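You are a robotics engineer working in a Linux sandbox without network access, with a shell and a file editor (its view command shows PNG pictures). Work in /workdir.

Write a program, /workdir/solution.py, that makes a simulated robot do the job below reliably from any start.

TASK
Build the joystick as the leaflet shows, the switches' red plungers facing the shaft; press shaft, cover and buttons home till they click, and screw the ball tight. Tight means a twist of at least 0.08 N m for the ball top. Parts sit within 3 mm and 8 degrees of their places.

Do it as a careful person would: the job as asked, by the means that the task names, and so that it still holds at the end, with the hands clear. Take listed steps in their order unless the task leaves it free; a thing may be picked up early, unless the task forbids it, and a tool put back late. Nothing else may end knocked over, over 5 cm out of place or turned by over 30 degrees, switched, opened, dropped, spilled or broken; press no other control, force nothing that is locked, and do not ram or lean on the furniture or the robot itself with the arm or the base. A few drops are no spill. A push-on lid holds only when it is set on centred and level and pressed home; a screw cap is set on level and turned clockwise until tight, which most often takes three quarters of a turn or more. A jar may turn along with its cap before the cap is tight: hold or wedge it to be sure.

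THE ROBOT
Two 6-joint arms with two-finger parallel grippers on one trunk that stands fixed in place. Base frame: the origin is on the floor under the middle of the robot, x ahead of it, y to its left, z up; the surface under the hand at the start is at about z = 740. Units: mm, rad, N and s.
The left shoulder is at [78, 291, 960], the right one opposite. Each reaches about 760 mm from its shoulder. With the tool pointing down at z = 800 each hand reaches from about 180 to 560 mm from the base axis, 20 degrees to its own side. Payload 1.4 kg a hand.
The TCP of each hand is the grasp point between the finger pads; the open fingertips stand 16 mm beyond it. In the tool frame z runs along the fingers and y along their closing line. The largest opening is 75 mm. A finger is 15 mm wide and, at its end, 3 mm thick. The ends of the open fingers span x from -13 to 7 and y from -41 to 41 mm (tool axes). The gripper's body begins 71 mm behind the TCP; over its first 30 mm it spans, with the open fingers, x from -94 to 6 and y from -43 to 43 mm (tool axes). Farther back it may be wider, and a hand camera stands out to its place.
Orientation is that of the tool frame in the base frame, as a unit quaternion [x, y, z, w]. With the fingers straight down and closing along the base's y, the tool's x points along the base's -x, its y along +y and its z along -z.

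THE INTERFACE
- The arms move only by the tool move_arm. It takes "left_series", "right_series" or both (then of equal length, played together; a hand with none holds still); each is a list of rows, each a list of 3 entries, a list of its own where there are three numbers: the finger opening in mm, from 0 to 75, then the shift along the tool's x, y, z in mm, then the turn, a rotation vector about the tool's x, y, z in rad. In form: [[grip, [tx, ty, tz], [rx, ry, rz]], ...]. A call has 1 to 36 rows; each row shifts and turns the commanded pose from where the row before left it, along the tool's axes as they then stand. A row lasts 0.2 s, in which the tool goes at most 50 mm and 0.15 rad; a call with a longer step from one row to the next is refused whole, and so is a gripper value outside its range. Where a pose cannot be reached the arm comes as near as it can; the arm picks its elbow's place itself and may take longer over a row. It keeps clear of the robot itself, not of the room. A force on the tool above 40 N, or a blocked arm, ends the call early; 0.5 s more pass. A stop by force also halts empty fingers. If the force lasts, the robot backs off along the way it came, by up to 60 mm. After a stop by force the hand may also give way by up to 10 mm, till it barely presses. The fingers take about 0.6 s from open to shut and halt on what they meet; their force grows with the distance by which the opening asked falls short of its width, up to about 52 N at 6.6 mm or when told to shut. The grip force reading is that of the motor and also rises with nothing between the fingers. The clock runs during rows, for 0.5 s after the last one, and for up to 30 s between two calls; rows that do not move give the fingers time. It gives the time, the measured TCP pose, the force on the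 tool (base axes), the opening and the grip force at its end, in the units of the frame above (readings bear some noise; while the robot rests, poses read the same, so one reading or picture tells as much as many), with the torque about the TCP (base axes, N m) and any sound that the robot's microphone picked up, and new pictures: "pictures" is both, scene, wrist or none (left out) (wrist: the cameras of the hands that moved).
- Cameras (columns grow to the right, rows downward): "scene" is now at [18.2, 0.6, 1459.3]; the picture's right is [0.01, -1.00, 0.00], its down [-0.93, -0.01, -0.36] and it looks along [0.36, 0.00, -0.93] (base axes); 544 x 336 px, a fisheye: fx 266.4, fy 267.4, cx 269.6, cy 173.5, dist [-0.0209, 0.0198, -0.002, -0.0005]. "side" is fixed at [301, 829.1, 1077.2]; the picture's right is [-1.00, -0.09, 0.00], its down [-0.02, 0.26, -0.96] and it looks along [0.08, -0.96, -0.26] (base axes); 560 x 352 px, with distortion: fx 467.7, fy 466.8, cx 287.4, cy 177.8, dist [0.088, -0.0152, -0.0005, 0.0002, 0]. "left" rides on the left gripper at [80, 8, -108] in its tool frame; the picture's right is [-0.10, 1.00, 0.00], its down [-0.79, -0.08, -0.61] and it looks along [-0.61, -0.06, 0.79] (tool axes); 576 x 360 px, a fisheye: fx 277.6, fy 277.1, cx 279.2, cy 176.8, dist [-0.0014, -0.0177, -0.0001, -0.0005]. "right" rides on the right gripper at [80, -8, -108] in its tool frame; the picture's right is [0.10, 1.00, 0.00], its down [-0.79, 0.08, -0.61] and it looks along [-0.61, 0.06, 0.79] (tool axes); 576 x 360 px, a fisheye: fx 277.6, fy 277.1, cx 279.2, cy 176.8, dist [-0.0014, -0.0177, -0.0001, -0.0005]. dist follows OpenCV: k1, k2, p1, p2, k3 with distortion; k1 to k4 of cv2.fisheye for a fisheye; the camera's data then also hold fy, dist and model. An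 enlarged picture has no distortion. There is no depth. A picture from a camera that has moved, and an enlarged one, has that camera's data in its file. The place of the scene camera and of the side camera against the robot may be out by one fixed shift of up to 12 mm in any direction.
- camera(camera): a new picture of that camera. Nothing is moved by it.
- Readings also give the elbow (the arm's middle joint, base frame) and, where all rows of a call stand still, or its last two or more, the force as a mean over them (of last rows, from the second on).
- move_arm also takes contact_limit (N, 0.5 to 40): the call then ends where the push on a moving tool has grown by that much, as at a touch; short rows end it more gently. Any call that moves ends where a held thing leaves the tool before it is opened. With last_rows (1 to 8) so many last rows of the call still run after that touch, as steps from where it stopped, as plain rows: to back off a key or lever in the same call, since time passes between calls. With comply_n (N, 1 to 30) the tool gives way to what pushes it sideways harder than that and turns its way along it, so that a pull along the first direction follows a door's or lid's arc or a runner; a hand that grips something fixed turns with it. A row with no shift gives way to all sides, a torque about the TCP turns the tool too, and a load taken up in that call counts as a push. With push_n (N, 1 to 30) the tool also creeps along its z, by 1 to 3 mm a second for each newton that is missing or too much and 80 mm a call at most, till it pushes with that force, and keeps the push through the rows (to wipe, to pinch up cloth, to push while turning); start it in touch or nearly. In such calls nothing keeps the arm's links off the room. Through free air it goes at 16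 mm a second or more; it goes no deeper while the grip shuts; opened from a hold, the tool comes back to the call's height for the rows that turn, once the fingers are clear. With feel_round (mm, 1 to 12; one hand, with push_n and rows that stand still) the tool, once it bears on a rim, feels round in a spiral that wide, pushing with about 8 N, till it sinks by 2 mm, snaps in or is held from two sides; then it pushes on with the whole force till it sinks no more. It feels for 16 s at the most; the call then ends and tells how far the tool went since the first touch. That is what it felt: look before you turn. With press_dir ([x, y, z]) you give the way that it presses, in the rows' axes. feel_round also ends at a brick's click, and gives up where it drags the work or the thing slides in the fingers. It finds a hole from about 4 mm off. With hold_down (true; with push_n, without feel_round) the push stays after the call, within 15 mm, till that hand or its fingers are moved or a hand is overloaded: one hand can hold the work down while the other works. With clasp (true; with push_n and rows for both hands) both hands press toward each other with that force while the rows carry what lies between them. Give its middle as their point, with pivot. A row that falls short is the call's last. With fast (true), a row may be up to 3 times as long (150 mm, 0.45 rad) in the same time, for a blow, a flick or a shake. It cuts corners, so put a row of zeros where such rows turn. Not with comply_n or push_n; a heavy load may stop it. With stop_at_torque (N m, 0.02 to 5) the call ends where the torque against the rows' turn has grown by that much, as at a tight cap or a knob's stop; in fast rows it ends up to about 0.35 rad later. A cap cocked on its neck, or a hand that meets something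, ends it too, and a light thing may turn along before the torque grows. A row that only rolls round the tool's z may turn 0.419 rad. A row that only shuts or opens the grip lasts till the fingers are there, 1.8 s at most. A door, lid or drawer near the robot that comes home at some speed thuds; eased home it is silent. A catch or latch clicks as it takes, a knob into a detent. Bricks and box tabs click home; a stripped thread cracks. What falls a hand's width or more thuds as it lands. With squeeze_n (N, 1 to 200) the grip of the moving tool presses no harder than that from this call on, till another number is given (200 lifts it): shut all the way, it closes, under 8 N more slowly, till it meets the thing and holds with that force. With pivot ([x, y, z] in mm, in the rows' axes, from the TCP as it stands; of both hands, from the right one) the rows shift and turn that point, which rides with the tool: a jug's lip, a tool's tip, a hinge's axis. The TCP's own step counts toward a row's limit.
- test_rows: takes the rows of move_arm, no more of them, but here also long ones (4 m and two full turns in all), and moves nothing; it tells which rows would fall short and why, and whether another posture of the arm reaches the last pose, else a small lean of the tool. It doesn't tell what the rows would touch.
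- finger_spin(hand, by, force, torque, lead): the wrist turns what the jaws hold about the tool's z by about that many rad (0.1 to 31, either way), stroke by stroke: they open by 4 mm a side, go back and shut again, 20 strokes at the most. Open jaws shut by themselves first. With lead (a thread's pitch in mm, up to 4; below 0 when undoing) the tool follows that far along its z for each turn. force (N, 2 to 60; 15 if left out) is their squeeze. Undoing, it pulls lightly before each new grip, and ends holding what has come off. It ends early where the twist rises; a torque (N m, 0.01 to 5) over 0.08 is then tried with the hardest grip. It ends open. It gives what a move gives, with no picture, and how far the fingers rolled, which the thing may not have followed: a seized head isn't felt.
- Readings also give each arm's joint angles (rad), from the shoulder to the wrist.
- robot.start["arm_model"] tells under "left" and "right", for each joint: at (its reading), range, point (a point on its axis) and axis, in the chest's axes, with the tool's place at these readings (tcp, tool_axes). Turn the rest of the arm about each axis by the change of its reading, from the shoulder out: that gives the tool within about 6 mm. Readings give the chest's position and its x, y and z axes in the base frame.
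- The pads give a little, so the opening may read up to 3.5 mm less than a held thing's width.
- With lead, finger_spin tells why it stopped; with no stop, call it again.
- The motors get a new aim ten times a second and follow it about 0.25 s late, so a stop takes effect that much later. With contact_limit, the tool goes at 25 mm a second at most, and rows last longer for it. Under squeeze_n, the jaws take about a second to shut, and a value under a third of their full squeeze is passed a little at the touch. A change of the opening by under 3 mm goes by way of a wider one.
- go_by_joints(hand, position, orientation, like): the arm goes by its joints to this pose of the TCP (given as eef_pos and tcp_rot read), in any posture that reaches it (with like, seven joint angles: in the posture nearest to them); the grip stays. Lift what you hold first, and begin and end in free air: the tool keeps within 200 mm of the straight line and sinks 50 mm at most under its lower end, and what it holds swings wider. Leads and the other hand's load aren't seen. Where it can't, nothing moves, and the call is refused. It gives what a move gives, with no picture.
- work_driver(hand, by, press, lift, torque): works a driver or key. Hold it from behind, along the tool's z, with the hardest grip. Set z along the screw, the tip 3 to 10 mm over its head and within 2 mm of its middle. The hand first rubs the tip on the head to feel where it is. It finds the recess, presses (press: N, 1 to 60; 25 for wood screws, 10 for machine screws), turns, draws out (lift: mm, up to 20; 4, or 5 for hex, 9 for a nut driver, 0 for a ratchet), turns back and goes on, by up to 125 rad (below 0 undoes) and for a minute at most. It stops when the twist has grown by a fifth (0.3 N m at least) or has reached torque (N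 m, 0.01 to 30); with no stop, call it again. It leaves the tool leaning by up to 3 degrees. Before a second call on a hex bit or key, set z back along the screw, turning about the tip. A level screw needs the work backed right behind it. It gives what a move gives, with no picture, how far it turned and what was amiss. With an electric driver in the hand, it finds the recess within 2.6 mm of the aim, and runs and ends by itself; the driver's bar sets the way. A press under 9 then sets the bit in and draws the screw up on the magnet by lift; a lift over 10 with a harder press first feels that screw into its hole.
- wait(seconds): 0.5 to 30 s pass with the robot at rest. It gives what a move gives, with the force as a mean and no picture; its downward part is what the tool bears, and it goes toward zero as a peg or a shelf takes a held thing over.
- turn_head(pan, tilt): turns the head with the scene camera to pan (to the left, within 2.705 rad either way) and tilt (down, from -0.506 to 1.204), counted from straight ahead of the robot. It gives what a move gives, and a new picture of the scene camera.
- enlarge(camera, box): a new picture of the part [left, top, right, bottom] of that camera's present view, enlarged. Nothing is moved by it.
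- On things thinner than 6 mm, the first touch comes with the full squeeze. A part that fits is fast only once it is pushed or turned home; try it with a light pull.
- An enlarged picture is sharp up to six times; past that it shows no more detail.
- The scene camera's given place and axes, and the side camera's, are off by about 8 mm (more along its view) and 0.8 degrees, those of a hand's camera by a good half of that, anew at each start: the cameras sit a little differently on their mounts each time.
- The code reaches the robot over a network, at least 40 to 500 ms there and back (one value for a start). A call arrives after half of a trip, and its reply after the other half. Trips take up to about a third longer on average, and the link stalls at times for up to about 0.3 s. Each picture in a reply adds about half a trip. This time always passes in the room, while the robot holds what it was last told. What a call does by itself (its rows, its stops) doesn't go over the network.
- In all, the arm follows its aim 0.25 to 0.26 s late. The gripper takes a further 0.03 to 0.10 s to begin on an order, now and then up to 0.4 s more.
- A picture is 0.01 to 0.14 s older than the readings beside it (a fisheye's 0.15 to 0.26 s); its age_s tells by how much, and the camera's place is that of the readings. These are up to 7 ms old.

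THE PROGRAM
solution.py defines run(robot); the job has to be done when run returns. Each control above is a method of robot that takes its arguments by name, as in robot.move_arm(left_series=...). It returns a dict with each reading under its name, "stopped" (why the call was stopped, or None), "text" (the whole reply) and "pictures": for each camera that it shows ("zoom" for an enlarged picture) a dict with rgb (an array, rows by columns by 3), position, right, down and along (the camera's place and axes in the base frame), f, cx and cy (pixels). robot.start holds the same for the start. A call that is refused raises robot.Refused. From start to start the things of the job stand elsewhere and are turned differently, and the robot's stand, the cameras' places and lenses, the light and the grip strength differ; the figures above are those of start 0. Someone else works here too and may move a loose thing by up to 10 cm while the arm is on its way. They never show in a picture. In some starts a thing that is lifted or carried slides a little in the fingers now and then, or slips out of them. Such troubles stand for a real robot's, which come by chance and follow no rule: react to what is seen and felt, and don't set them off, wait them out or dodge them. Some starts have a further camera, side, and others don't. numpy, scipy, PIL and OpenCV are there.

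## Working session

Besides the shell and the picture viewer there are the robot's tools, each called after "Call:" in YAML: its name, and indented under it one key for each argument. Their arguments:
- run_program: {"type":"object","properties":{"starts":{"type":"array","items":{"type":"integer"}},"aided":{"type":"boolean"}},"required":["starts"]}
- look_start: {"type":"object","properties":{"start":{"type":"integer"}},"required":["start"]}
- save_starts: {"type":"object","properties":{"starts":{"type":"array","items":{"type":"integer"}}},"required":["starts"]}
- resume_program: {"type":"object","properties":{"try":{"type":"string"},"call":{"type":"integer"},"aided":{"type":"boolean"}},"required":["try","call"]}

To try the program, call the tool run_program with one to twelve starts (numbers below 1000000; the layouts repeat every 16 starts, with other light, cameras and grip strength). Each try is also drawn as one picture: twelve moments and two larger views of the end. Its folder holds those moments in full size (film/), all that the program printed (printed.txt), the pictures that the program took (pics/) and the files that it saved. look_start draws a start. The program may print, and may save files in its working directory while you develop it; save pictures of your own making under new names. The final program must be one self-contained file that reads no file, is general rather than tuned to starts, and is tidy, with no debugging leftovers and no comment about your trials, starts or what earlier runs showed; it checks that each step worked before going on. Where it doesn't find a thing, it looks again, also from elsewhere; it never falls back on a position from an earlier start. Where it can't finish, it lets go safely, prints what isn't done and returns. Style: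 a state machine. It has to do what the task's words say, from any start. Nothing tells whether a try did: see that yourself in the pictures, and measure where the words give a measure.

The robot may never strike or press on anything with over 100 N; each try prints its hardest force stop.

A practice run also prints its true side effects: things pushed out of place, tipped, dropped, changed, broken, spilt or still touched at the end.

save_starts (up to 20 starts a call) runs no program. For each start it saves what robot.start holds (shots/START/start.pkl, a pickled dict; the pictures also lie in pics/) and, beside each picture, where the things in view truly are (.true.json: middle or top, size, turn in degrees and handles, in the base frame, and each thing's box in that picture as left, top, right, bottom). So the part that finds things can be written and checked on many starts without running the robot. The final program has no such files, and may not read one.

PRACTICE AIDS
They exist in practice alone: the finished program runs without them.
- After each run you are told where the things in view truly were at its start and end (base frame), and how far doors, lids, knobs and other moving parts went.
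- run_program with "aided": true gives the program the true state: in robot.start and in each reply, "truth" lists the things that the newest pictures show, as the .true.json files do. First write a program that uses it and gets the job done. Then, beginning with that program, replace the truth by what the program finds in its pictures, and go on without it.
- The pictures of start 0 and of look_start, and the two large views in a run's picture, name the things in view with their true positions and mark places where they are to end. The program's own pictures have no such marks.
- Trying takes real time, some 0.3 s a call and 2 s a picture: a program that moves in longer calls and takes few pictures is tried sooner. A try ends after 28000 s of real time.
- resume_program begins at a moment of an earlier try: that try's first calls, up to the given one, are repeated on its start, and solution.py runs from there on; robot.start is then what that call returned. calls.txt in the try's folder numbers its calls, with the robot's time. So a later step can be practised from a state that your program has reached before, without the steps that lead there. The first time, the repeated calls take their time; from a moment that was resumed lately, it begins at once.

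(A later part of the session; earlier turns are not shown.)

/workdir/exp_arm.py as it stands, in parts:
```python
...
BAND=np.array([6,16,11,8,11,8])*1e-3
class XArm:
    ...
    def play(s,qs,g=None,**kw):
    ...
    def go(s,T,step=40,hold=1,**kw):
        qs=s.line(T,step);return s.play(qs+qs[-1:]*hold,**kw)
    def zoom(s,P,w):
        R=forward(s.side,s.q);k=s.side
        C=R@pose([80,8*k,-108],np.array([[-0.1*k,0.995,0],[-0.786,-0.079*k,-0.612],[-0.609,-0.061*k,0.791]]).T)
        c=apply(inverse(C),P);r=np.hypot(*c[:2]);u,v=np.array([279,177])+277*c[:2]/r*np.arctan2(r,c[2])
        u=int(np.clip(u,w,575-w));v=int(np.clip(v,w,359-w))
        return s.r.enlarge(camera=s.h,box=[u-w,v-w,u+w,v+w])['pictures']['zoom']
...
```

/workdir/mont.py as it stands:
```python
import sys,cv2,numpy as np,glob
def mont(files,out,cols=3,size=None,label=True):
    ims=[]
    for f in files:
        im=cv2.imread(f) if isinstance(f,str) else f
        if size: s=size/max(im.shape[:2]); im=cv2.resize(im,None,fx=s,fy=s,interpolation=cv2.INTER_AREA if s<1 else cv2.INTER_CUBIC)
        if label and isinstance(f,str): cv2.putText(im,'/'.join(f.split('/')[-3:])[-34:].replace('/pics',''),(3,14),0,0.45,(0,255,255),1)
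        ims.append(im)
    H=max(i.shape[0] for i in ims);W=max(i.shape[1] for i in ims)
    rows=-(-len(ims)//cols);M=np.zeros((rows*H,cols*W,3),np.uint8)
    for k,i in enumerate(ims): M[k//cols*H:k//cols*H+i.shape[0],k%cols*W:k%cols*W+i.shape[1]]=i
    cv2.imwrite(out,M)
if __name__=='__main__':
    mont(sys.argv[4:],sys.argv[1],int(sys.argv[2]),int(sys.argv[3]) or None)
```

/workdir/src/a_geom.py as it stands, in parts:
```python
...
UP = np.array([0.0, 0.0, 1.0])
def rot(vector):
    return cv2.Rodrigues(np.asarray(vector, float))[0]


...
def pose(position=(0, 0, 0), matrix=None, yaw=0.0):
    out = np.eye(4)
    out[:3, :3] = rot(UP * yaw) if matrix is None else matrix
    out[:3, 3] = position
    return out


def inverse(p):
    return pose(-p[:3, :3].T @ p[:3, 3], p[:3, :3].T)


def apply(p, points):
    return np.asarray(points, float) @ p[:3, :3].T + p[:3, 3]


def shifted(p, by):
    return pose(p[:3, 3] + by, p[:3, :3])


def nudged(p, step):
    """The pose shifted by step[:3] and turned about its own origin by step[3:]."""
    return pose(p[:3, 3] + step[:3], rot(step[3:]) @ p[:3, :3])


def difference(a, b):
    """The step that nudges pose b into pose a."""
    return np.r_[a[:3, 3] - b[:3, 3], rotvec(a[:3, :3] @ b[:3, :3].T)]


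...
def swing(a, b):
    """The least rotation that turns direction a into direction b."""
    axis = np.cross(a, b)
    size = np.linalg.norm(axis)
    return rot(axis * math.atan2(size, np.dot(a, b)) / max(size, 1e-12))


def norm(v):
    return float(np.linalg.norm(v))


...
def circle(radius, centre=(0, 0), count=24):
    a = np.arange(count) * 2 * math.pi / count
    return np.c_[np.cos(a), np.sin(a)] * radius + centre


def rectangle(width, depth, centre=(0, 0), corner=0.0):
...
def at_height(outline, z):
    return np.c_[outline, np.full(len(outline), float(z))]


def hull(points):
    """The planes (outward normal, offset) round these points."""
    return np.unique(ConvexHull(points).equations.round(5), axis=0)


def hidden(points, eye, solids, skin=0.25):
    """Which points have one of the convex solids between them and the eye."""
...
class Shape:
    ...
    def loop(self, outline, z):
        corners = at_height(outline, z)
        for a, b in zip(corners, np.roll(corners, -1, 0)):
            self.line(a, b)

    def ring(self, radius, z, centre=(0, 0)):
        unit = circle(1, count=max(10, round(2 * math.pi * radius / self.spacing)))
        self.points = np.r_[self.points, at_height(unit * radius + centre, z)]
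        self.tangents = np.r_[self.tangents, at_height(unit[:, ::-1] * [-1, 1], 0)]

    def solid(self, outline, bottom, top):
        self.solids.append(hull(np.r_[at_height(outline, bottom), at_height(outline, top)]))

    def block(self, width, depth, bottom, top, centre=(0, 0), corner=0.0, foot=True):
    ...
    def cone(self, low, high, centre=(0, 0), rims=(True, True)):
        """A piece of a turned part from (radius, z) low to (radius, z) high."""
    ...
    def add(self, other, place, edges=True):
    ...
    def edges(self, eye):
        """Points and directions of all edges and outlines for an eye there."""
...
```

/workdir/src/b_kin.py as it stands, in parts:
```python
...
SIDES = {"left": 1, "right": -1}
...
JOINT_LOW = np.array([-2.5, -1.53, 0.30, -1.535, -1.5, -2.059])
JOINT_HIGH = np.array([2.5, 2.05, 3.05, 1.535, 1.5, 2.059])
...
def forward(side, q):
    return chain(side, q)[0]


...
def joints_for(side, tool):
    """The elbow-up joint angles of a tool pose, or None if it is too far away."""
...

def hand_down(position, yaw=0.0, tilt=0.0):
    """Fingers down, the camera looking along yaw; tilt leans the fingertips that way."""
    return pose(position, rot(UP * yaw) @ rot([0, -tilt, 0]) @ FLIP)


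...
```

View /workdir/pics/m.png

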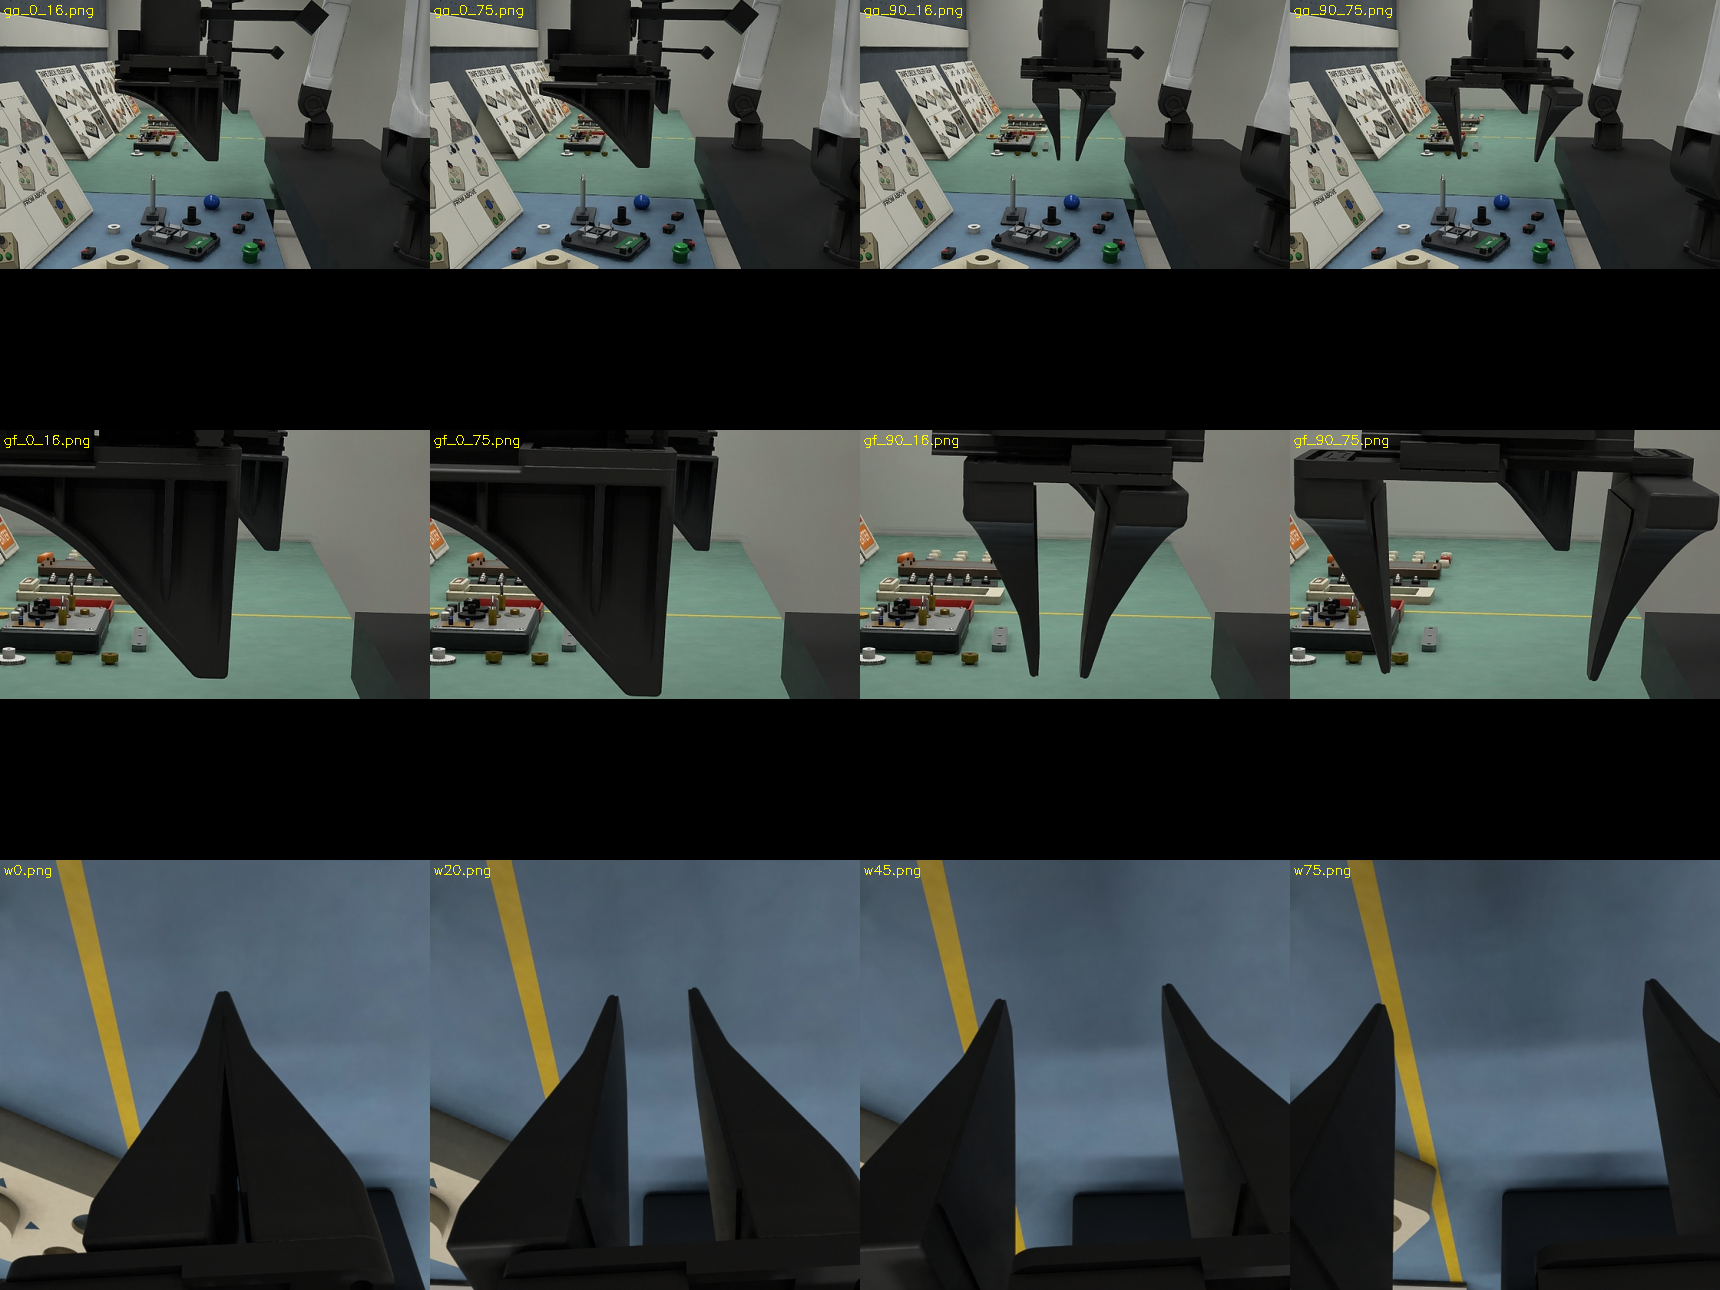

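```bash
cd /workdir && cat src/a_geom.py src/b_kin.py exp_arm.py > solution.py; cat >> solution.py <<'E'
def run(robot):
    a=XArm(robot,'right');out=[]
    T0=hand_down([370,-20,830],0.7);q0=joints_for(-1,T0)
    a.go(T0)
    for j in range(5):
        e=np.eye(6)[j];c=q0.copy()
        a.play([q0+BAND*np.array([1,1,-1,-1,-1,1])*k*(-1)**i for i,k in enumerate(np.linspace(3,1,8))]+[q0])
        qa=a.q.copy();s=[]
        for k in list(np.arange(BAND[j]*1000-2,BAND[j]*1000+15,1.0)):
            a.play([q0+e*k/1000]);s.append(f"{k:.0f}:{(a.q-q0)[j]*1000:.1f}")
        out.append(f"ramp {j} "+' '.join(s)+f" others {(a.q-qa)*1000}")
        s=[]
        for k in [1.0,1.2,1.4,1.6,1.8,2.0,2.3,-1,-1.2,-1.4,-1.6,-1.8,-2,-2.3]:
            c=q0+e*(a.q-q0)[j];qa=a.q.copy();a.play([c+e*k*BAND[j],c]);s.append(f"{k}:{(a.q-qa)[j]*1000:.1f}")
        out.append(f"pulse {j} "+' '.join(s))
    print('\n'.join(out))
E
```

```text
(no output)
```

Call:
run_program:
  starts: [5]

```text
start 5: the program crashed; ended at 22 s after 22 calls; force stops 0; side effects: none; picture: runs/008_start5/film.png
truly, at the start (base frame, mm): joystick base middle [354.0, -82.0, 756.0], turned -90.0 degrees; micro switch middle [242.0, -109.0, 745.0], turned -54.0 degrees; micro switch middle [488.0, -127.0, 745.0], turned -92.0 degrees; micro switch middle [479.0, -50.0, 745.0], turned 124.0 degrees; micro switch middle [245.0, -307.0, 745.0], turned -126.0 degrees; actuator ring middle [238.0, -224.0, 746.0], turned 55.0 degrees; dust sleeve middle [321.0, -314.0, 756.0], turned 18.0 degrees; steel shaft middle [432.0, -186.0, 791.0], turned -87.0 degrees; joystick cover middle [434.0, 70.0, 764.0], turned -123.0 degrees; fire button middle [301.0, 63.0, 754.0], turned -62.0 degrees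; fire button middle [245.0, 46.0, 754.0], turned -40.0 degrees; ball top middle [366.0, -212.0, 757.0], turned -29.0 degrees; parts holder middle [434.0, -213.0, 748.0], turned -87.0 degrees; address label middle [463.0, 285.0, 815.0], turned -90.0 degrees; label feeder middle [507.0, 285.0, 777.0], turned -90.0 degrees; brown mailer right inner wall middle [324.0, 406.0, 741.0], turned to 0.0 degrees (shut 90.0, open 0.0)
truly, at the end (base frame, mm): joystick base middle [354.0, -82.0, 756.0], turned -90.0 degrees; micro switch middle [242.0, -109.0, 745.0], turned -54.0 degrees; micro switch middle [488.0, -127.0, 745.0], turned -92.0 degrees; micro switch middle [479.0, -50.0, 745.0], turned 124.0 degrees; micro switch middle [245.0, -307.0, 745.0], turned -126.0 degrees; actuator ring middle [238.0, -224.0, 746.0], turned 55.0 degrees; dust sleeve middle [321.0, -314.0, 756.0], turned 18.0 degrees; steel shaft middle [432.0, -186.0, 791.0], turned -87.0 degrees; joystick cover middle [434.0, 70.0, 764.0], turned -123.0 degrees; fire button middle [301.0, 63.0, 754.0], turned -62.0 degrees; fire button middle [245.0, 46.0, 754.0], turned -40.0 degrees; ball top middle [366.0, -212.0, 757.0], turned -29.0 degrees; parts holder middle [434.0, -213.0, 748.0], turned -87.0 degrees; leaflet middle [706.0, -24.0, 873.0], turned -105.0 degrees; address label middle [463.0, 285.0, 815.0], turned -90.0 degrees; label feeder middle [507.0, 285.0, 777.0], turned -90.0 degrees
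truly, parts that move: brown mailer right inner wall turns from 90 (shut) to 0 (open) degrees: 0 at the start, 0 to 0 on the way, 0 at the end
None ['right hand out of reach, approached as far as the arm can: row 8 (row 8: the arm would meet the other arm; short by 37.0 mm and 0.07 rad)']
None ['right hand out of reach, approached as far as the arm can: row 1 (row 1: the arm would meet the other arm; short by 16.0 mm and 0.052 rad)']
Traceback (most recent call last):
  File "solution.py", line 315, in run
    c=q0+e*(a.q-q0)[j];qa=a.q.copy();a.play([c+e*k*BAND[j],c]);s.append(f"{k}:{(a.q-qa)[j]*1000:.1f}")
                                     ~~~~~~^^^^^^^^^^^^^^^^^^^
  File "solution.py", line 286, in play
    r=s.r.move_arm(**{s.h+'_series':rows},**kw);s.cmd=np.array(qs[-1]);s.q=read_joints(s.h,r);s.last=r
Refused: row 1 steps farther than a row can; nothing moved
```

```bash
cd /workdir && sed -i "s/^    a=XArm(robot,'right');out=\[\]/    XArm(robot,'left').go(hand_down([250,400,980]));a=XArm(robot,'right');out=[]/" solution.py
```

```text
(no output)
```

Call:
run_program:
  starts: [5]

```text
start 5: the program ran to its end; ended at 180 s after 162 calls; force stops 0; side effects: none; picture: runs/009_start5/film.png
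truly, at the start (base frame, mm): joystick base middle [354.0, -82.0, 756.0], turned -90.0 degrees; micro switch middle [242.0, -109.0, 745.0], turned -54.0 degrees; micro switch middle [488.0, -127.0, 745.0], turned -92.0 degrees; micro switch middle [479.0, -50.0, 745.0], turned 124.0 degrees; micro switch middle [245.0, -307.0, 745.0], turned -126.0 degrees; actuator ring middle [238.0, -224.0, 746.0], turned 55.0 degrees; dust sleeve middle [321.0, -314.0, 756.0], turned 18.0 degrees; steel shaft middle [432.0, -186.0, 791.0], turned -87.0 degrees; joystick cover middle [434.0, 70.0, 764.0], turned -123.0 degrees; fire button middle [301.0, 63.0, 754.0], turned -62.0 degrees; fire button middle [245.0, 46.0, 754.0], turned -40.0 degrees; ball top middle [366.0, -212.0, 757.0], turned -29.0 degrees; parts holder middle [434.0, -213.0, 748.0], turned -87.0 degrees; address label middle [463.0, 285.0, 815.0], turned -90.0 degrees; label feeder middle [507.0, 285.0, 777.0], turned -90.0 degrees; brown mailer right inner wall middle [324.0, 406.0, 741.0], turned to 0.0 degrees (shut 90.0, open 0.0)
truly, at the end (base frame, mm): joystick base middle [354.0, -82.0, 756.0], turned -90.0 degrees; micro switch middle [242.0, -109.0, 745.0], turned -54.0 degrees; micro switch middle [488.0, -127.0, 745.0], turned -92.0 degrees; micro switch middle [479.0, -50.0, 745.0], turned 124.0 degrees; micro switch middle [245.0, -307.0, 745.0], turned -126.0 degrees; actuator ring middle [238.0, -224.0, 746.0], turned 55.0 degrees; dust sleeve middle [321.0, -314.0, 756.0], turned 18.0 degrees; steel shaft middle [432.0, -186.0, 791.0], turned -87.0 degrees; joystick cover middle [434.0, 70.0, 764.0], turned -123.0 degrees; fire button middle [301.0, 63.0, 754.0], turned -62.0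 degrees; fire button middle [245.0, 46.0, 754.0], turned -40.0 degrees; ball top middle [366.0, -212.0, 757.0], turned -29.0 degrees; parts holder middle [434.0, -213.0, 748.0], turned -87.0 degrees; brown mailer right front ear middle [247.0, 473.0, 741.0], turned to -0.0 degrees (shut 90.0, open 0.0); brown mailer right inner wall middle [324.0, 406.0, 741.0], turned to 0.0 degrees (shut 90.0, open 0.0); brown mailer right wall top middle [324.0, 435.0, 741.0], turned to 0.0 degrees (shut 90.0, open 0.0)
truly, parts that move: brown mailer right inner wall turns from 90 (shut) to 0 (open) degrees: 0 at the start, 0 to 0 on the way, 0 at the end; brown mailer right front ear turns from 90 (shut) to 0 (open) degrees: -0 at the start, -0 to -0 on the way, -0 at the end; brown mailer right wall top turns from 90 (shut) to 0 (open) degrees: 0 at the start, 0 to 0 on the way, 0 at the end; brown mailer right outer wall turns from 90 (shut) to 0 (open) degrees: -0 at the start, -0 to -0 on the way, -0 at the end
ramp 0 4:3.4 5:2.5 6:3.5 7:3.4 8:3.8 9:5.4 10:5.6 11:5.6 12:6.4 13:7.9 14:9.0 15:9.8 16:10.9 17:11.3 18:12.2 19:13.5 20:14.4 others [11.47 -1.35 -6.37  2.48  0.59  1.85]
pulse 0 1.0:-0.8 1.2:0.3 1.4:-0.0 1.6:0.4 1.8:1.1 2.0:0.3 2.3:-1.7 -1:0.5 -1.2:-0.8 -1.4:-0.1 -1.6:-0.5 -1.8:1.1 -2:0.5 -2.3:-0.8
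ramp 1 14:0.9 15:1.1 16:2.0 17:7.3 18:9.6 19:9.8 20:9.8 21:10.0 22:11.6 23:11.7 24:11.7 25:12.5 26:12.4 27:22.8 28:23.3 29:22.3 30:22.5 others [-1.58 22.94 -5.63 -2.63  0.17 -0.05]
pulse 1 1.0:3.7 1.2:-0.5 1.4:3.5 1.6:3.5 1.8:6.1 2.0:10.4 2.3:11.0 -1:0.8 -1.2:-0.5 -1.4:-0.5 -1.6:0.8 -1.8:0.8 -2:0.0 -2.3:-0.5
ramp 2 9:5.0 10:4.9 11:6.0 12:11.6 13:11.9 14:10.7 15:11.4 16:11.3 17:11.4 18:11.4 19:15.2 20:15.2 21:15.4 22:15.4 23:17.0 24:16.5 25:16.2 others [-3.   -0.56 17.44  0.83  3.6   2.11]
pulse 2 1.0:-2.3 1.2:0.9 1.4:0.3 1.6:1.8 1.8:-2.1 2.0:-3.0 2.3:-4.1 -1:-13.2 -1.2:-6.4 -1.4:-15.0 -1.6:-13.9 -1.8:-15.3 -2:-18.8 -2.3:-13.6
ramp 3 6:10.2 7:10.0 8:10.1 9:10.3 10:10.5 11:19.0 12:16.9 13:17.2 14:17.7 15:17.0 16:16.8 17:16.8 18:16.9 19:25.9 20:25.7 21:25.9 22:26.4 others [ 1.23 -0.2   0.53 16.7  -0.31  0.09]
pulse 3 1.0:6.7 1.2:4.8 1.4:3.4 1.6:8.3 1.8:5.4 2.0:8.9 2.3:8.7 -1:1.6 -1.2:0.7 -1.4:1.0 -1.6:-1.1 -1.8:1.3 -2:1.6 -2.3:-0.2
ramp 4 9:10.6 10:8.8 11:8.6 12:8.6 13:10.6 14:10.6 15:10.7 16:10.7 17:13.7 18:13.8 19:13.8 20:13.9 21:13.9 22:19.1 23:18.8 24:19.0 25:19.0 others [ 1.32 -0.24 -1.27 -0.13 15.53 -0.14]
pulse 4 1.0:3.6 1.2:5.2 1.4:3.8 1.6:5.1 1.8:5.0 2.0:4.9 2.3:10.9 -1:2.3 -1.2:-0.3 -1.4:-1.6 -1.6:-0.3 -1.8:-0.1 -2:2.2 -2.3:1.0
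```

```bash
cd /workdir && cat > src/c_parts.py <<'E'
# ----------------------------------------------------------------------------
# The parts, each in a frame at the middle of its underside
# ----------------------------------------------------------------------------

TABLE = 740.0
AXIS = (0.0, 16.0)
BUTTON_HOLES = [(22.0, -44.0), (-22.0, -44.0)]
PLATE_TOP, PEDESTAL_TOP, PIN_TOP, SOCKET_TOP = 12.0, 23.0, 32.5, 23.5
COVER_TOP, BOSS_TOP = 34.0, 49.0
SHAFT_IN_HOLDER = pose([-27, 0, 6])
SWITCH_SEATS = [pose([*AXIS, 0], yaw=k * math.pi / 2) @ pose([0, -25, PEDESTAL_TOP])
                for k in range(4)]


def base_shape():
    shape = Shape(2.0)
    shape.block(96, 132, 3.3, 10.3, corner=8)
    shape.solid(rectangle(94, 130, corner=7), 10.3, PLATE_TOP)
    shape.loop(rectangle(59.8, 27.8, (0, -44)), 12.9)
    for hole in BUTTON_HOLES:
        shape.ring(5.8, 13.7, hole)
    shape.block(22.6, 22.6, PLATE_TOP, SOCKET_TOP, AXIS, foot=False)
    shape.loop(rectangle(13.6, 13.6, AXIS), SOCKET_TOP)
    pedestal = Shape(1.5)
    pedestal.block(28.05, 16.05, PLATE_TOP - PEDESTAL_TOP, 0)
    for pin in [(10, 4), (-10, -4)]:
        pedestal.cone((1.48, 0), (1.48, 7.6), pin, rims=(False, False))
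    for seat in SWITCH_SEATS:
        shape.add(pedestal, seat)
    return shape


def switch_shape():
    """The plunger points along y."""
    shape = Shape(1.0)
    shape.block(28, 16, 0, 10, corner=1.6)
    for hole in [(10, 4), (-10, -4)]:
        shape.ring(1.73, 10, hole)
    shape.loop(rectangle(6.1, 5.1, (0, 5.5)), 10)
    shape.block(5.7, 4.2, 2.2, 8, (0, 10.1))
    shape.spacing = 2.0
    for y in (3.2, -3.2):
        shape.block(5.8, 0.8, 2, 8, (-16.9, y))
    shape.spacing = 1.0
    return shape


def shaft_shape():
    shape = Shape(1.5)
    shape.block(10, 10, 0, 10)
    shape.cone((4.9, 10), (4.9, 80), rims=(False, True))
    shape.cone((2.9, 81), (2.9, 89), rims=(False, False))
    return shape


def holder_shape():
    shape = Shape(2.0)
    shape.block(100, 44, 0, 4.6, corner=4)
    shape.block(23.1, 23.1, 4.6, 16.6, SHAFT_IN_HOLDER[:2, 3])
    shape.loop(rectangle(13, 13, SHAFT_IN_HOLDER[:2, 3]), 16.6)
    return shape


def ring_shape():
    shape = Shape(1.0)
    shape.cone((11.5, 0), (11.5, 12))
    shape.ring(6.5, 12)
    return shape


def cover_shape():
    shape = Shape(2.5)
    shape.block(96, 132, 0, COVER_TOP, corner=8)
    shape.spacing = 1.5
    shape.cone((21.9, COVER_TOP), (21.9, BOSS_TOP), AXIS)
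    shape.ring(9.9, BOSS_TOP, AXIS)
    for hole in BUTTON_HOLES:
        shape.ring(12.2, COVER_TOP, hole)
    arrow = np.array([[-4.5, 28], [4.5, 28], [0, 36.3]])
    for k in range(4):
        shape.loop(arrow @ rot(UP * k * math.pi / 2)[:2, :2] + AXIS, COVER_TOP)
    return shape


def button_shape():
    shape = Shape(1.0)
    shape.cone((11.85, 0), (11.85, 17.5))
    shape.cone((14.5, 17.5), (14.5, 21), rims=(True, False))
    shape.cone((10.9, 22), (10.9, 27.2), rims=(False, True))
    return shape


def sleeve_shape():
    shape = Shape(1.0)
    shape.cone((19, 0), (19, 2.6))
    shape.cone((8.5, 2.6), (8.5, 31.4))
    shape.ring(5.25, 31.4)
    return shape


def ball_shape():
    shape = Shape(1.0)
    shape.balls.append((np.array([0, 0, 16.0]), 17.0))
    shape.solids.append(hull(np.concatenate(
        [at_height(circle(16.6 * math.cos(a), count=12), 16 + 16.6 * math.sin(a))
         for a in np.linspace(-1.2, 1.3, 6)])))
    return shape


SHAPES = {"base": base_shape(), "switch": switch_shape(), "shaft": shaft_shape(),
          "holder": holder_shape(), "ring": ring_shape(), "cover": cover_shape(),
          "button": button_shape(), "sleeve": sleeve_shape(), "ball": ball_shape()}
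E
cat > src/d_vision.py <<'E'
# ----------------------------------------------------------------------------
# Vision: fitting the edges of a shape to an enlarged picture
# ----------------------------------------------------------------------------


@dataclass
class Fit:
    pose: np.ndarray
    score: float = 0.0
    count: int = 0
    information: np.ndarray = field(default_factory=lambda: np.zeros((6, 6)))


def camera_pose(data):
    u, _, vt = np.linalg.svd(np.c_[data["right"], data["down"], data["along"]])
    return pose(data["position"], u @ vt)


def sample(image, where):
    where = where.astype(np.float32)
    return cv2.remap(image, where[..., 0], where[..., 1], cv2.INTER_LINEAR,
                     borderMode=cv2.BORDER_REPLICATE)


class Picture:
    """An enlarged picture. All poses in here are in the camera's frame."""

    def __init__(self, data, blockers=()):
        self.rgb = np.ascontiguousarray(data["rgb"])
        self.focal = data["f"]
        self.centre = np.array([data["cx"], data["cy"]])
        self.size = np.array(self.rgb.shape[1::-1])
        self.read = camera_pose(data)
        self.blockers = list(blockers)
        self.tone = cv2.GaussianBlur(np.log(self.rgb.astype(np.float32) + 25), (0, 0), 0.9)
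        grain = np.median(np.linalg.norm(self.tone[2:] - self.tone[:-2], axis=2))
        self.faint = max(0.025, 2.2 * float(grain))
        self.edge_maps = {}

    def pixels(self, points):
        return points[..., :2] / np.maximum(points[..., 2:], 1) * self.focal + self.centre

    def inside(self, pixels, border=3):
        return ((pixels > border) & (pixels < self.size - 1 - border)).all(-1)

    def visible_edges(self, shape, at, framed=True):
        """Edge points of the shape (in its frame) and their normals in the picture."""
        eye = inverse(at)[:3, 3]
        points, tangents = shape.edges(eye)
        keep = ~hidden(points, eye, shape.solids)
        seen = apply(at, points)
        keep &= ~hidden(seen, np.zeros(3), self.blockers, skin=0) & (seen[:, 2] > 30)
        if framed:
            keep &= self.inside(self.pixels(seen))
        seen = seen[keep]
        run = self.pixels(seen + 0.1 * tangents[keep] @ at[:3, :3].T) - self.pixels(seen)
        run /= np.linalg.norm(run, axis=1, keepdims=True) + 1e-9
        return points[keep], run[:, ::-1] * [-1, 1]

    def nearest_edges(self, pixels, normals, reach):
        """Offset along each normal to the likeliest edge, and that edge's strength."""
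        steps = np.arange(-math.ceil(reach) - 2, math.ceil(reach) + 3.0)
        across = pixels[:, None] + steps[:, None] * normals[:, None]
        along = normals[:, None, ::-1] * [1.5, -1.5]
        profile = sum(sample(self.tone, across + k * along) for k in (-1, 0, 1)) / 3
        slope = np.linalg.norm(profile[:, 2:] - profile[:, :-2], axis=2)
        before, here, after = slope[:, :-2], slope[:, 1:-1], slope[:, 2:]
        steps = steps[2:-2]
        merit = np.sqrt(np.minimum(here, 0.5)) * np.exp(-0.5 * (steps / (0.6 * reach)) ** 2)
        merit *= (here >= before) & (here > after)
        best = np.arange(len(pixels)), merit.argmax(1)
        a, b, c = before[best], here[best], after[best]
        offset = steps[best[1]] + np.clip(0.5 * (a - c) / (a - 2 * b + c - 1e-9), -0.5, 0.5)
        return offset, b * (merit[best] > 0)

    def refine(self, shape, start, expected, spread, reaches=(8, 6, 4, 3, 2, 2)):
        """Least-squares pose, held to the expected one by its covariance `spread`."""
        fit = Fit(start)
        prior = np.linalg.inv(spread)
        for reach in reaches:
            points, normals = self.visible_edges(shape, fit.pose)
            if len(points) < 15:
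                return Fit(start)
            seen = apply(fit.pose, points)
            offset, strength = self.nearest_edges(self.pixels(seen), normals, reach)
            pull = np.c_[normals, -(normals * seen[:, :2]).sum(1) / seen[:, 2]]
            pull *= self.focal / seen[:, 2:]
            slopes = np.c_[pull, np.cross(seen - fit.pose[:3, 3], pull)]
            weight = np.clip((strength / self.faint - 1) / 3, 0, 1)
            weight *= (2 / reach) ** 2 / (1 + (offset / (0.35 * reach)) ** 2) ** 2
            information = slopes.T @ (slopes * weight[:, None])
            step = np.linalg.solve(information + prior, slopes.T @ (weight * offset)
                                   + prior @ difference(expected, fit.pose))
            good = (np.abs(offset - slopes @ step) < 1.2) & (strength > 1.3 * self.faint)
            fit = Fit(nudged(fit.pose, step), float(good.mean()), len(points), information)
        return fit

    def edge_map(self, blur):
        """Edge strength in eight directions, widened by `blur` pixels."""
        if blur not in self.edge_maps:
            dx, dy = (cv2.Sobel(self.tone, cv2.CV_32F, *d) / 4 for d in ((1, 0), (0, 1)))
            layers = []
            for a in np.arange(8) * math.pi / 8:
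                along = np.linalg.norm(dx * math.cos(a) + dy * math.sin(a), axis=2)
                across = np.linalg.norm(dy * math.cos(a) - dx * math.sin(a), axis=2)
                layer = np.clip((along - across - self.faint / 2) / (5 * self.faint), 0, 1)
                layer = cv2.dilate(np.sqrt(layer), np.ones((blur, blur), np.uint8))
                layers.append(cv2.GaussianBlur(layer, (0, 0), blur / 2))
            self.edge_maps[blur] = np.array(layers)
        return self.edge_maps[blur]

    def search(self, shape, starts, expected_spread, shift, up, tries=4):
        """The best fit among the start poses, each tried over a level patch of +-shift mm."""
        scale = self.focal / starts[0][2, 3]
        stride = max(2.5 / scale, shift / 14)
        maps = self.edge_map(2 * round(stride * scale / 2) + 1)
        line = np.arange(-round(shift / stride), round(shift / stride) + 1) * stride
        grid = np.array([[x, y, 0] for x in line for y in line]) @ swing(UP, up).T
        found = []
        for start in starts:
            points, normals = self.visible_edges(shape, start, framed=False)
            every = slice(None, None, max(1, len(points) // 160))
            layer = np.round(np.arctan2(*normals[every].T[::-1]) * 8 / math.pi).astype(int) % 8
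            pixels = self.pixels(apply(start, points[every]) + grid[:, None])
            framed = self.inside(pixels)
            x, y = np.clip(pixels.round().astype(int), 0, self.size - 1).transpose(2, 0, 1)
            merit = (maps[layer, y, x] * framed).sum(1) / (framed.sum(1) + 15)
            for _ in range(2):
                best = merit.argmax()
                found.append((merit[best], shifted(start, grid[best])))
                merit[np.linalg.norm(grid - grid[best], axis=1) < 2.5 * stride] = 0
        found.sort(key=lambda item: -item[0])
        fits = [self.refine(shape, start, start, expected_spread) for _, start in found[:tries]]
        return max(fits, key=lambda fit: fit.score * fit.count / (fit.count + 30))


def spread_of(frame, shift, turn):
    """A pose covariance from deviations along and about the axes of a frame."""
    basis = np.kron(np.eye(2), frame[:3, :3])
    return basis @ np.diag(np.r_[shift, turn].astype(float) ** 2) @ basis.T
E
cat src/a_geom.py src/b_kin.py exp_arm.py > solution.py; cat >> solution.py <<'E'
def run(robot):
    A={h:XArm(robot,h) for h in SIDES};rng=np.random.default_rng(1);out=[]
    tr=robot.start['truth'];B=[t for t in tr if t['name']=='joystick base'][0]
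    P=np.array(B['centre'])
    for h,a in A.items(): a.go(hand_down([230,420*a.side,960],-0.3*a.side))
    def ok(a,T):
        q=joints_for(a.side,T);return q is not None and (q>JOINT_LOW+.06).all() and (q<JOINT_HIGH-.06).all() and q[2]>0.5
    for h,a in A.items():
        az=np.arctan2(P[1]-300*a.side,P[0]-60)
        def shot(tag,P=P,w=120): out.append((h,tag,a.q.copy(),a.cmd.copy(),a.zoom(P,w)))
        for yaw in np.linspace(-1.8,1.8,10):
            for i in range(200):
                T=hand_down(P+rng.uniform([-30,-30,0],[30,30,0]),az+yaw,rng.uniform(-0.05,0.45));T[2,3]=rng.uniform(850,880)
                T=shifted(T,np.r_[np.cos(az+yaw),np.sin(az+yaw),0]*-rng.uniform(10,70))
                if ok(a,T) and apply(T,[80,0,-108])[0]>200: break
            else: continue
            a.go(T,hold=2);shot('far')
        T=hand_down(P+[0,0,95],az);a.go(T);T[2,3]=815;a.go(T);q0=joints_for(a.side,T)
        for j in range(6):
            for s in(1,-1):
                a.play([q0+s*np.eye(6)[j]*k for k in(0.05,0.05,0.0,0.0,0.0)]);shot(f'bl{j}{s}')
        T[2,3]=870;a.go(T)
        sw=[t for t in tr if t['name']=='micro switch']
        for t in sw:
            c=np.array(t['centre']);az=np.arctan2(c[1]-300*a.side,c[0]-60)
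            for yaw,tilt in [(0,0),(0,0.3),(1.2*a.side,0),(-1.2*a.side,0)]:
                T=hand_down(c+[0,0,110],az+yaw,tilt);T=shifted(T,-np.r_[np.cos(az+yaw),np.sin(az+yaw),0]*(30+tilt*150))
                if ok(a,T) and apply(T,[80,0,-108])[0]>190:
                    a.go(T,hold=2);shot(('sw',t),c,55);break
        a.go(shifted(forward(a.side,a.cmd),[0,0,30]));a.go(hand_down([230,420*a.side,960],-0.3*a.side))
    pickle.dump((tr,out),open('S.pkl','wb'))
E
```

```text
(no output)
```

Call:
run_program:
  starts: [16,15]
  aided: true

```text
start 16: the program ran to its end; ended at 191 s after 116 calls; force stops 0; side effects: none; picture: runs/010_start16/film.png
truly, at the start (base frame, mm): joystick base middle [356.0, 22.0, 756.0], turned -113.0 degrees; micro switch middle [246.0, -57.0, 745.0], turned 68.0 degrees; micro switch middle [225.0, -131.0, 745.0], turned 61.0 degrees; micro switch middle [498.0, 88.0, 745.0], turned 84.0 degrees; micro switch middle [212.0, 12.0, 745.0], turned -93.0 degrees; actuator ring middle [476.0, -25.0, 746.0], turned -29.0 degrees; dust sleeve middle [334.0, -97.0, 756.0], turned -6.0 degrees; steel shaft middle [411.0, -91.0, 791.0], turned -89.0 degrees; joystick cover middle [430.0, 205.0, 764.0], turned 142.0 degrees; fire button middle [231.0, 74.0, 754.0], turned -118.0 degrees; fire button middle [248.0, 221.0, 754.0], turned -172.0 degrees; ball top middle [296.0, -184.0, 757.0], turned 57.0 degrees; parts holder middle [412.0, -118.0, 748.0], turned -89.0 degrees; address label middle [463.0, 385.0, 815.0], turned -90.0 degrees; leaflet middle [657.0, 70.0, 873.0], turned -96.0 degrees; label feeder middle [507.0, 385.0, 777.0], turned -90.0 degrees
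truly, at the end (base frame, mm): joystick base middle [356.0, 22.0, 756.0], turned -113.0 degrees; micro switch middle [246.0, -57.0, 745.0], turned 68.0 degrees; micro switch middle [225.0, -131.0, 745.0], turned 61.0 degrees; micro switch middle [498.0, 88.0, 745.0], turned 84.0 degrees; micro switch middle [212.0, 12.0, 745.0], turned -93.0 degrees; actuator ring middle [476.0, -25.0, 746.0], turned -29.0 degrees; dust sleeve middle [334.0, -97.0, 756.0], turned -6.0 degrees; steel shaft middle [411.0, -91.0, 791.0], turned -89.0 degrees; joystick cover middle [430.0, 205.0, 764.0], turned 142.0 degrees; fire button middle [231.0, 74.0, 754.0], turned -118.0 degrees; fire button middle [248.0, 221.0, 754.0], turned -172.0 degrees; ball top middle [296.0, -184.0, 757.0], turned 57.0 degrees; brown mailer right inner wall middle [324.0, 506.0, 741.0], turned to 0.0 degrees (shut 90.0, open 0.0); brown mailer right wall top middle [324.0, 535.0, 741.0], turned to 0.0 degrees (shut 90.0, open 0.0); brown mailer right front ear middle [247.0, 573.0, 741.0], turned to -0.0 degrees (shut 90.0, open 0.0); address label middle [463.0, 385.0, 815.0], turned -90.0 degrees
truly, parts that move: brown mailer right inner wall turns from 90 (shut) to 0 (open) degrees: 0 at the start, 0 to 0 on the way, 0 at the end; brown mailer right wall top turns from 90 (shut) to 0 (open) degrees: 0 at the start, 0 to 0 on the way, 0 at the end; brown mailer right front ear turns from 90 (shut) to 0 (open) degrees: -0 at the start, -0 to -0 on the way, -0 at the end

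start 15: the program ran to its end; ended at 119 s after 116 calls; force stops 0; side effects: none; picture: runs/010_start15/film.png
truly, at the start (base frame, mm): joystick base middle [379.0, -34.0, 756.0], turned -87.0 degrees; micro switch middle [379.0, -148.0, 745.0], turned -103.0 degrees; micro switch middle [486.0, -71.0, 745.0], turned 65.0 degrees; micro switch middle [317.0, -137.0, 745.0], turned 104.0 degrees; micro switch middle [324.0, -198.0, 745.0], turned -12.0 degrees; actuator ring middle [219.0, -4.0, 746.0], turned 117.0 degrees; dust sleeve middle [216.0, -61.0, 756.0], turned -10.0 degrees; steel shaft middle [457.0, -161.0, 791.0], turned -85.0 degrees; joystick cover middle [359.0, 104.0, 764.0], turned -74.0 degrees; fire button middle [299.0, -276.0, 754.0], turned -172.0 degrees; fire button middle [330.0, 283.0, 754.0], turned -43.0 degrees; ball top middle [488.0, 96.0, 757.0], turned 54.0 degrees; address label middle [463.0, 335.0, 815.0], turned -90.0 degrees; brown mailer right inner wall middle [324.0, 456.0, 741.0], turned to 0.0 degrees (shut 90.0, open 0.0); brown mailer right wall top middle [324.0, 485.0, 741.0], turned to 0.0 degrees (shut 90.0, open 0.0); brown mailer right outer wall middle [324.0, 515.0, 741.0], turned to -0.0 degrees (shut 90.0, open 0.0)
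truly, at the end (base frame, mm): joystick base middle [379.0, -34.0, 756.0], turned -87.0 degrees; micro switch middle [379.0, -148.0, 745.0], turned -103.0 degrees; micro switch middle [486.0, -71.0, 745.0], turned 65.0 degrees; micro switch middle [317.0, -137.0, 745.0], turned 104.0 degrees; micro switch middle [324.0, -198.0, 745.0], turned -12.0 degrees; actuator ring middle [219.0, -4.0, 746.0], turned 117.0 degrees; dust sleeve middle [216.0, -61.0, 756.0], turned -10.0 degrees; steel shaft middle [457.0, -161.0, 791.0], turned -85.0 degrees; joystick cover middle [359.0, 104.0, 764.0], turned -74.0 degrees; fire button middle [299.0, -276.0, 754.0], turned -172.0 degrees; fire button middle [330.0, 283.0, 754.0], turned -43.0 degrees; ball top middle [488.0, 96.0, 757.0], turned 54.0 degrees; brown mailer right inner wall middle [324.0, 456.0, 741.0], turned to 0.0 degrees (shut 90.0, open 0.0); brown mailer right front ear middle [247.0, 523.0, 741.0], turned to -0.0 degrees (shut 90.0, open 0.0); brown mailer right wall top middle [324.0, 485.0, 741.0], turned to 0.0 degrees (shut 90.0, open 0.0); brown mailer right outer wall middle [324.0, 515.0, 741.0], turned to -0.0 degrees (shut 90.0, open 0.0)
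truly, parts that move: brown mailer right inner wall turns from 90 (shut) to 0 (open) degrees: 0 at the start, 0 to 0 on the way, 0 at the end; brown mailer right wall top turns from 90 (shut) to 0 (open) degrees: 0 at the start, 0 to 0 on the way, 0 at the end; brown mailer right outer wall turns from 90 (shut) to 0 (open) degrees: -0 at the start, -0 to -0 on the way, -0 at the end; brown mailer right front ear turns from 90 (shut) to 0 (open) degrees: -0 at the start, -0 to -0 on the way, -0 at the end
```

```bash
cd /workdir; cat > dev.py <<'E'
import glob,pickle,time,json,os,sys
for _f in sorted(glob.glob('/workdir/src/[a-z]_*.py')): exec(compile(open(_f).read(),_f,'exec'))
np.set_printoptions(precision=2,suppress=True,linewidth=170)
from mont import mont
DEG=np.array([1,1,1,57.3,57.3,57.3])
def draw(pic,items,gain=1.5):
    im=np.clip(255*(pic.rgb[...,::-1]/255.)**(1/gain),0,255).astype(np.uint8).copy()
    for k,(sh,T) in enumerate(items):
        P,_=pic.visible_edges(sh,T)
        for x,y in pic.pixels(apply(T,P)): cv2.circle(im,(int(x*16),int(y*16)),12,[(0,255,255),(255,0,255),(0,255,0)][k%3],-1,cv2.LINE_AA,4)
    return im
def truth_pose(t):
    y=np.radians(t['yaw']);c=np.array(t['centre'],float);c[2]=t['foot_top_z'][0]
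    if t['name']=='micro switch': return pose(c,yaw=y+np.pi)@pose([2.9,-2.1,0])
    return pose(c,yaw=y)
E
cat > cal6.py <<'E'
from dev import *
R={}
for run in('010_start16','010_start15'):
    tr,out=pickle.load(open(f'runs/{run}/S.pkl','rb'));B=truth_pose([t for t in tr if t['name']=='joystick base'][0]);res=[];t0=time.time()
    for h,tag,q,cmd,z in out:
        p=Picture(z);W=B if isinstance(tag,str) else truth_pose(tag[1]);sh=SHAPES['base' if isinstance(tag,str) else 'switch']
        T=inverse(p.read)@W;up=T[:3,2]
        f=p.search(sh,[shifted(T@pose(yaw=y),up*dz) for y in np.arange(-.12,.121,.04) for dz in(-8,0,8,16)],spread_of(T,[5]*3,[.05]*3),25,up,tries=5)
        f=p.refine(sh,f.pose,f.pose,spread_of(T,[5]*3,[.05]*3))
        E=difference(W@inverse(f.pose),p.read)*DEG
        if run[-1]=='6' or f.score<0.55: print(h,tag if isinstance(tag,str) else 'sw',round(f.score,2),E)
        res.append((h,tag if isinstance(tag,str) else 'sw',q,cmd,p.read,f,W))
    print((time.time()-t0)/len(out));R[run]=[(*r[:5],r[5].pose,r[5].score,r[6]) for r in res]
pickle.dump(R,open('cal6.pkl','wb'))
E
python3 cal6.py
```

```text
left far 0.87 [-2.82 12.11 -3.99  0.01  0.11  3.5 ]
left far 0.95 [-5.88  8.84 -4.11  0.34  0.45  2.98]
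left far 0.9 [-7.18  7.48 -4.52 -0.18  0.35  3.26]
left far 0.91 [-8.88  2.93 -3.75 -0.35  0.21  2.97]
left far 0.87 [-8.28  0.37 -4.72 -0.42  0.31  3.02]
left far 0.92 [-7.21 -3.21 -5.84  0.04 -1.02  3.42]
left far 0.91 [-3.35 -4.33 -5.81 -0.34 -0.62  3.21]
left far 0.92 [ 0.97 -5.17 -6.4  -0.39 -0.75  3.11]
left far 0.93 [ 4.99 -4.6  -6.72 -0.36 -1.23  3.12]
left far 0.93 [ 5.22 -4.16 -5.85  0.75 -0.52  3.08]
left bl01 0.91 [-6.28 -1.31 -3.95  0.26 -0.47  3.44]
left bl0-1 0.89 [-7.35 -2.51 -4.28  0.22 -0.47  3.12]
left bl11 0.88 [-7.85 -2.28 -4.6   0.33 -0.48  3.11]
left bl1-1 0.9 [-7.36 -2.38 -4.12  0.2  -0.41  3.13]
left bl21 0.9 [-6.79 -1.93 -4.48  0.21 -0.48  3.25]
left bl2-1 0.91 [-7.19 -1.77 -4.02  0.25 -0.39  3.22]
left bl31 0.89 [-7.   -2.29 -3.91  0.33 -0.42  3.14]
left bl3-1 0.89 [-6.81 -1.88 -4.4   0.25 -0.48  3.2 ]
left bl41 0.9 [-7.16 -2.17 -4.36  0.3  -0.54  3.18]
left bl4-1 0.9 [-7.16 -2.23 -4.24  0.25 -0.4   3.11]
left bl51 0.9 [-6.93 -1.95 -4.16  0.27 -0.39  3.28]
left bl5-1 0.91 [-7.15 -2.15 -4.27  0.32 -0.5   3.12]
left sw 0.83 [-6.94  1.68 -7.01  0.21 -0.66  2.89]
left sw 0.77 [-0.66 10.6  -8.37  0.78  0.55  3.6 ]
left sw 0.84 [-7.05 -4.69 -3.96 -0.25 -0.79  3.49]
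left sw 0.88 [-4.   11.47 -5.38  0.26  0.17  3.66]
right far 0.81 [-4.72  6.23  1.    0.8  -1.37 -0.27]
right far 0.89 [-8.38  6.08 -0.39  0.73 -1.57 -0.03]
right far 0.89 [-7.85  3.06 -0.94  0.94 -1.68 -0.45]
right far 0.91 [-8.63  0.96 -1.09  1.03 -0.94 -0.25]
right far 0.91 [-9.08 -1.07 -1.77  1.29 -1.11 -0.07]
right far 0.95 [-7.52 -4.05 -1.64  1.21 -0.82 -0.08]
right far 0.95 [-4.79 -5.82 -1.38  1.12 -0.56 -0.25]
right far 0.88 [-3.25 -4.5  -0.42  1.02 -0.4  -0.  ]
right far 0.85 [ 0.58 -4.4  -0.02  0.8  -0.52 -0.01]
right far 0.89 [ 3.54 -4.15 -0.22  0.63 -0.19 -0.35]
right bl01 0.87 [-8.21 -2.36 -1.96  1.29 -0.79 -0.04]
right bl0-1 0.89 [-6.75 -3.4  -2.02  1.21 -0.84 -0.36]
right bl11 0.86 [-6.92 -3.45 -2.35  1.24 -0.82 -0.34]
right bl1-1 0.89 [-7.38 -3.03 -1.81  1.3  -0.87 -0.27]
right bl21 0.87 [-7.54 -2.93 -1.95  1.23 -0.82 -0.24]
right bl2-1 0.9 [-7.19 -3.24 -1.74  1.31 -0.87 -0.27]
right bl31 0.88 [-7.29 -3.34 -2.03  1.25 -0.84 -0.32]
right bl3-1 0.9 [-7.03 -3.28 -1.91  1.3  -0.89 -0.32]
right bl41 0.89 [-7.32 -3.2  -1.96  1.33 -0.84 -0.29]
right bl4-1 0.89 [-7.2  -3.33 -1.8   1.23 -0.93 -0.32]
right bl51 0.9 [-7.28 -3.6  -1.98  1.2  -0.93 -0.32]
right bl5-1 0.88 [-7.28 -3.13 -1.93  1.19 -0.94 -0.37]
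right sw 0.84 [-2.08 -7.23  0.4   1.4  -0.23 -0.89]
right sw 0.82 [-3.03 -5.56  0.74  1.63 -0.49  0.03]
right sw 0.9 [-8.89 -2.85 -2.56  1.17 -0.94  0.62]
right sw 0.83 [ 0.75 -3.98 -0.62  0.8   0.2  -0.18]
2.0583731027749868
2.7241881902401266
```

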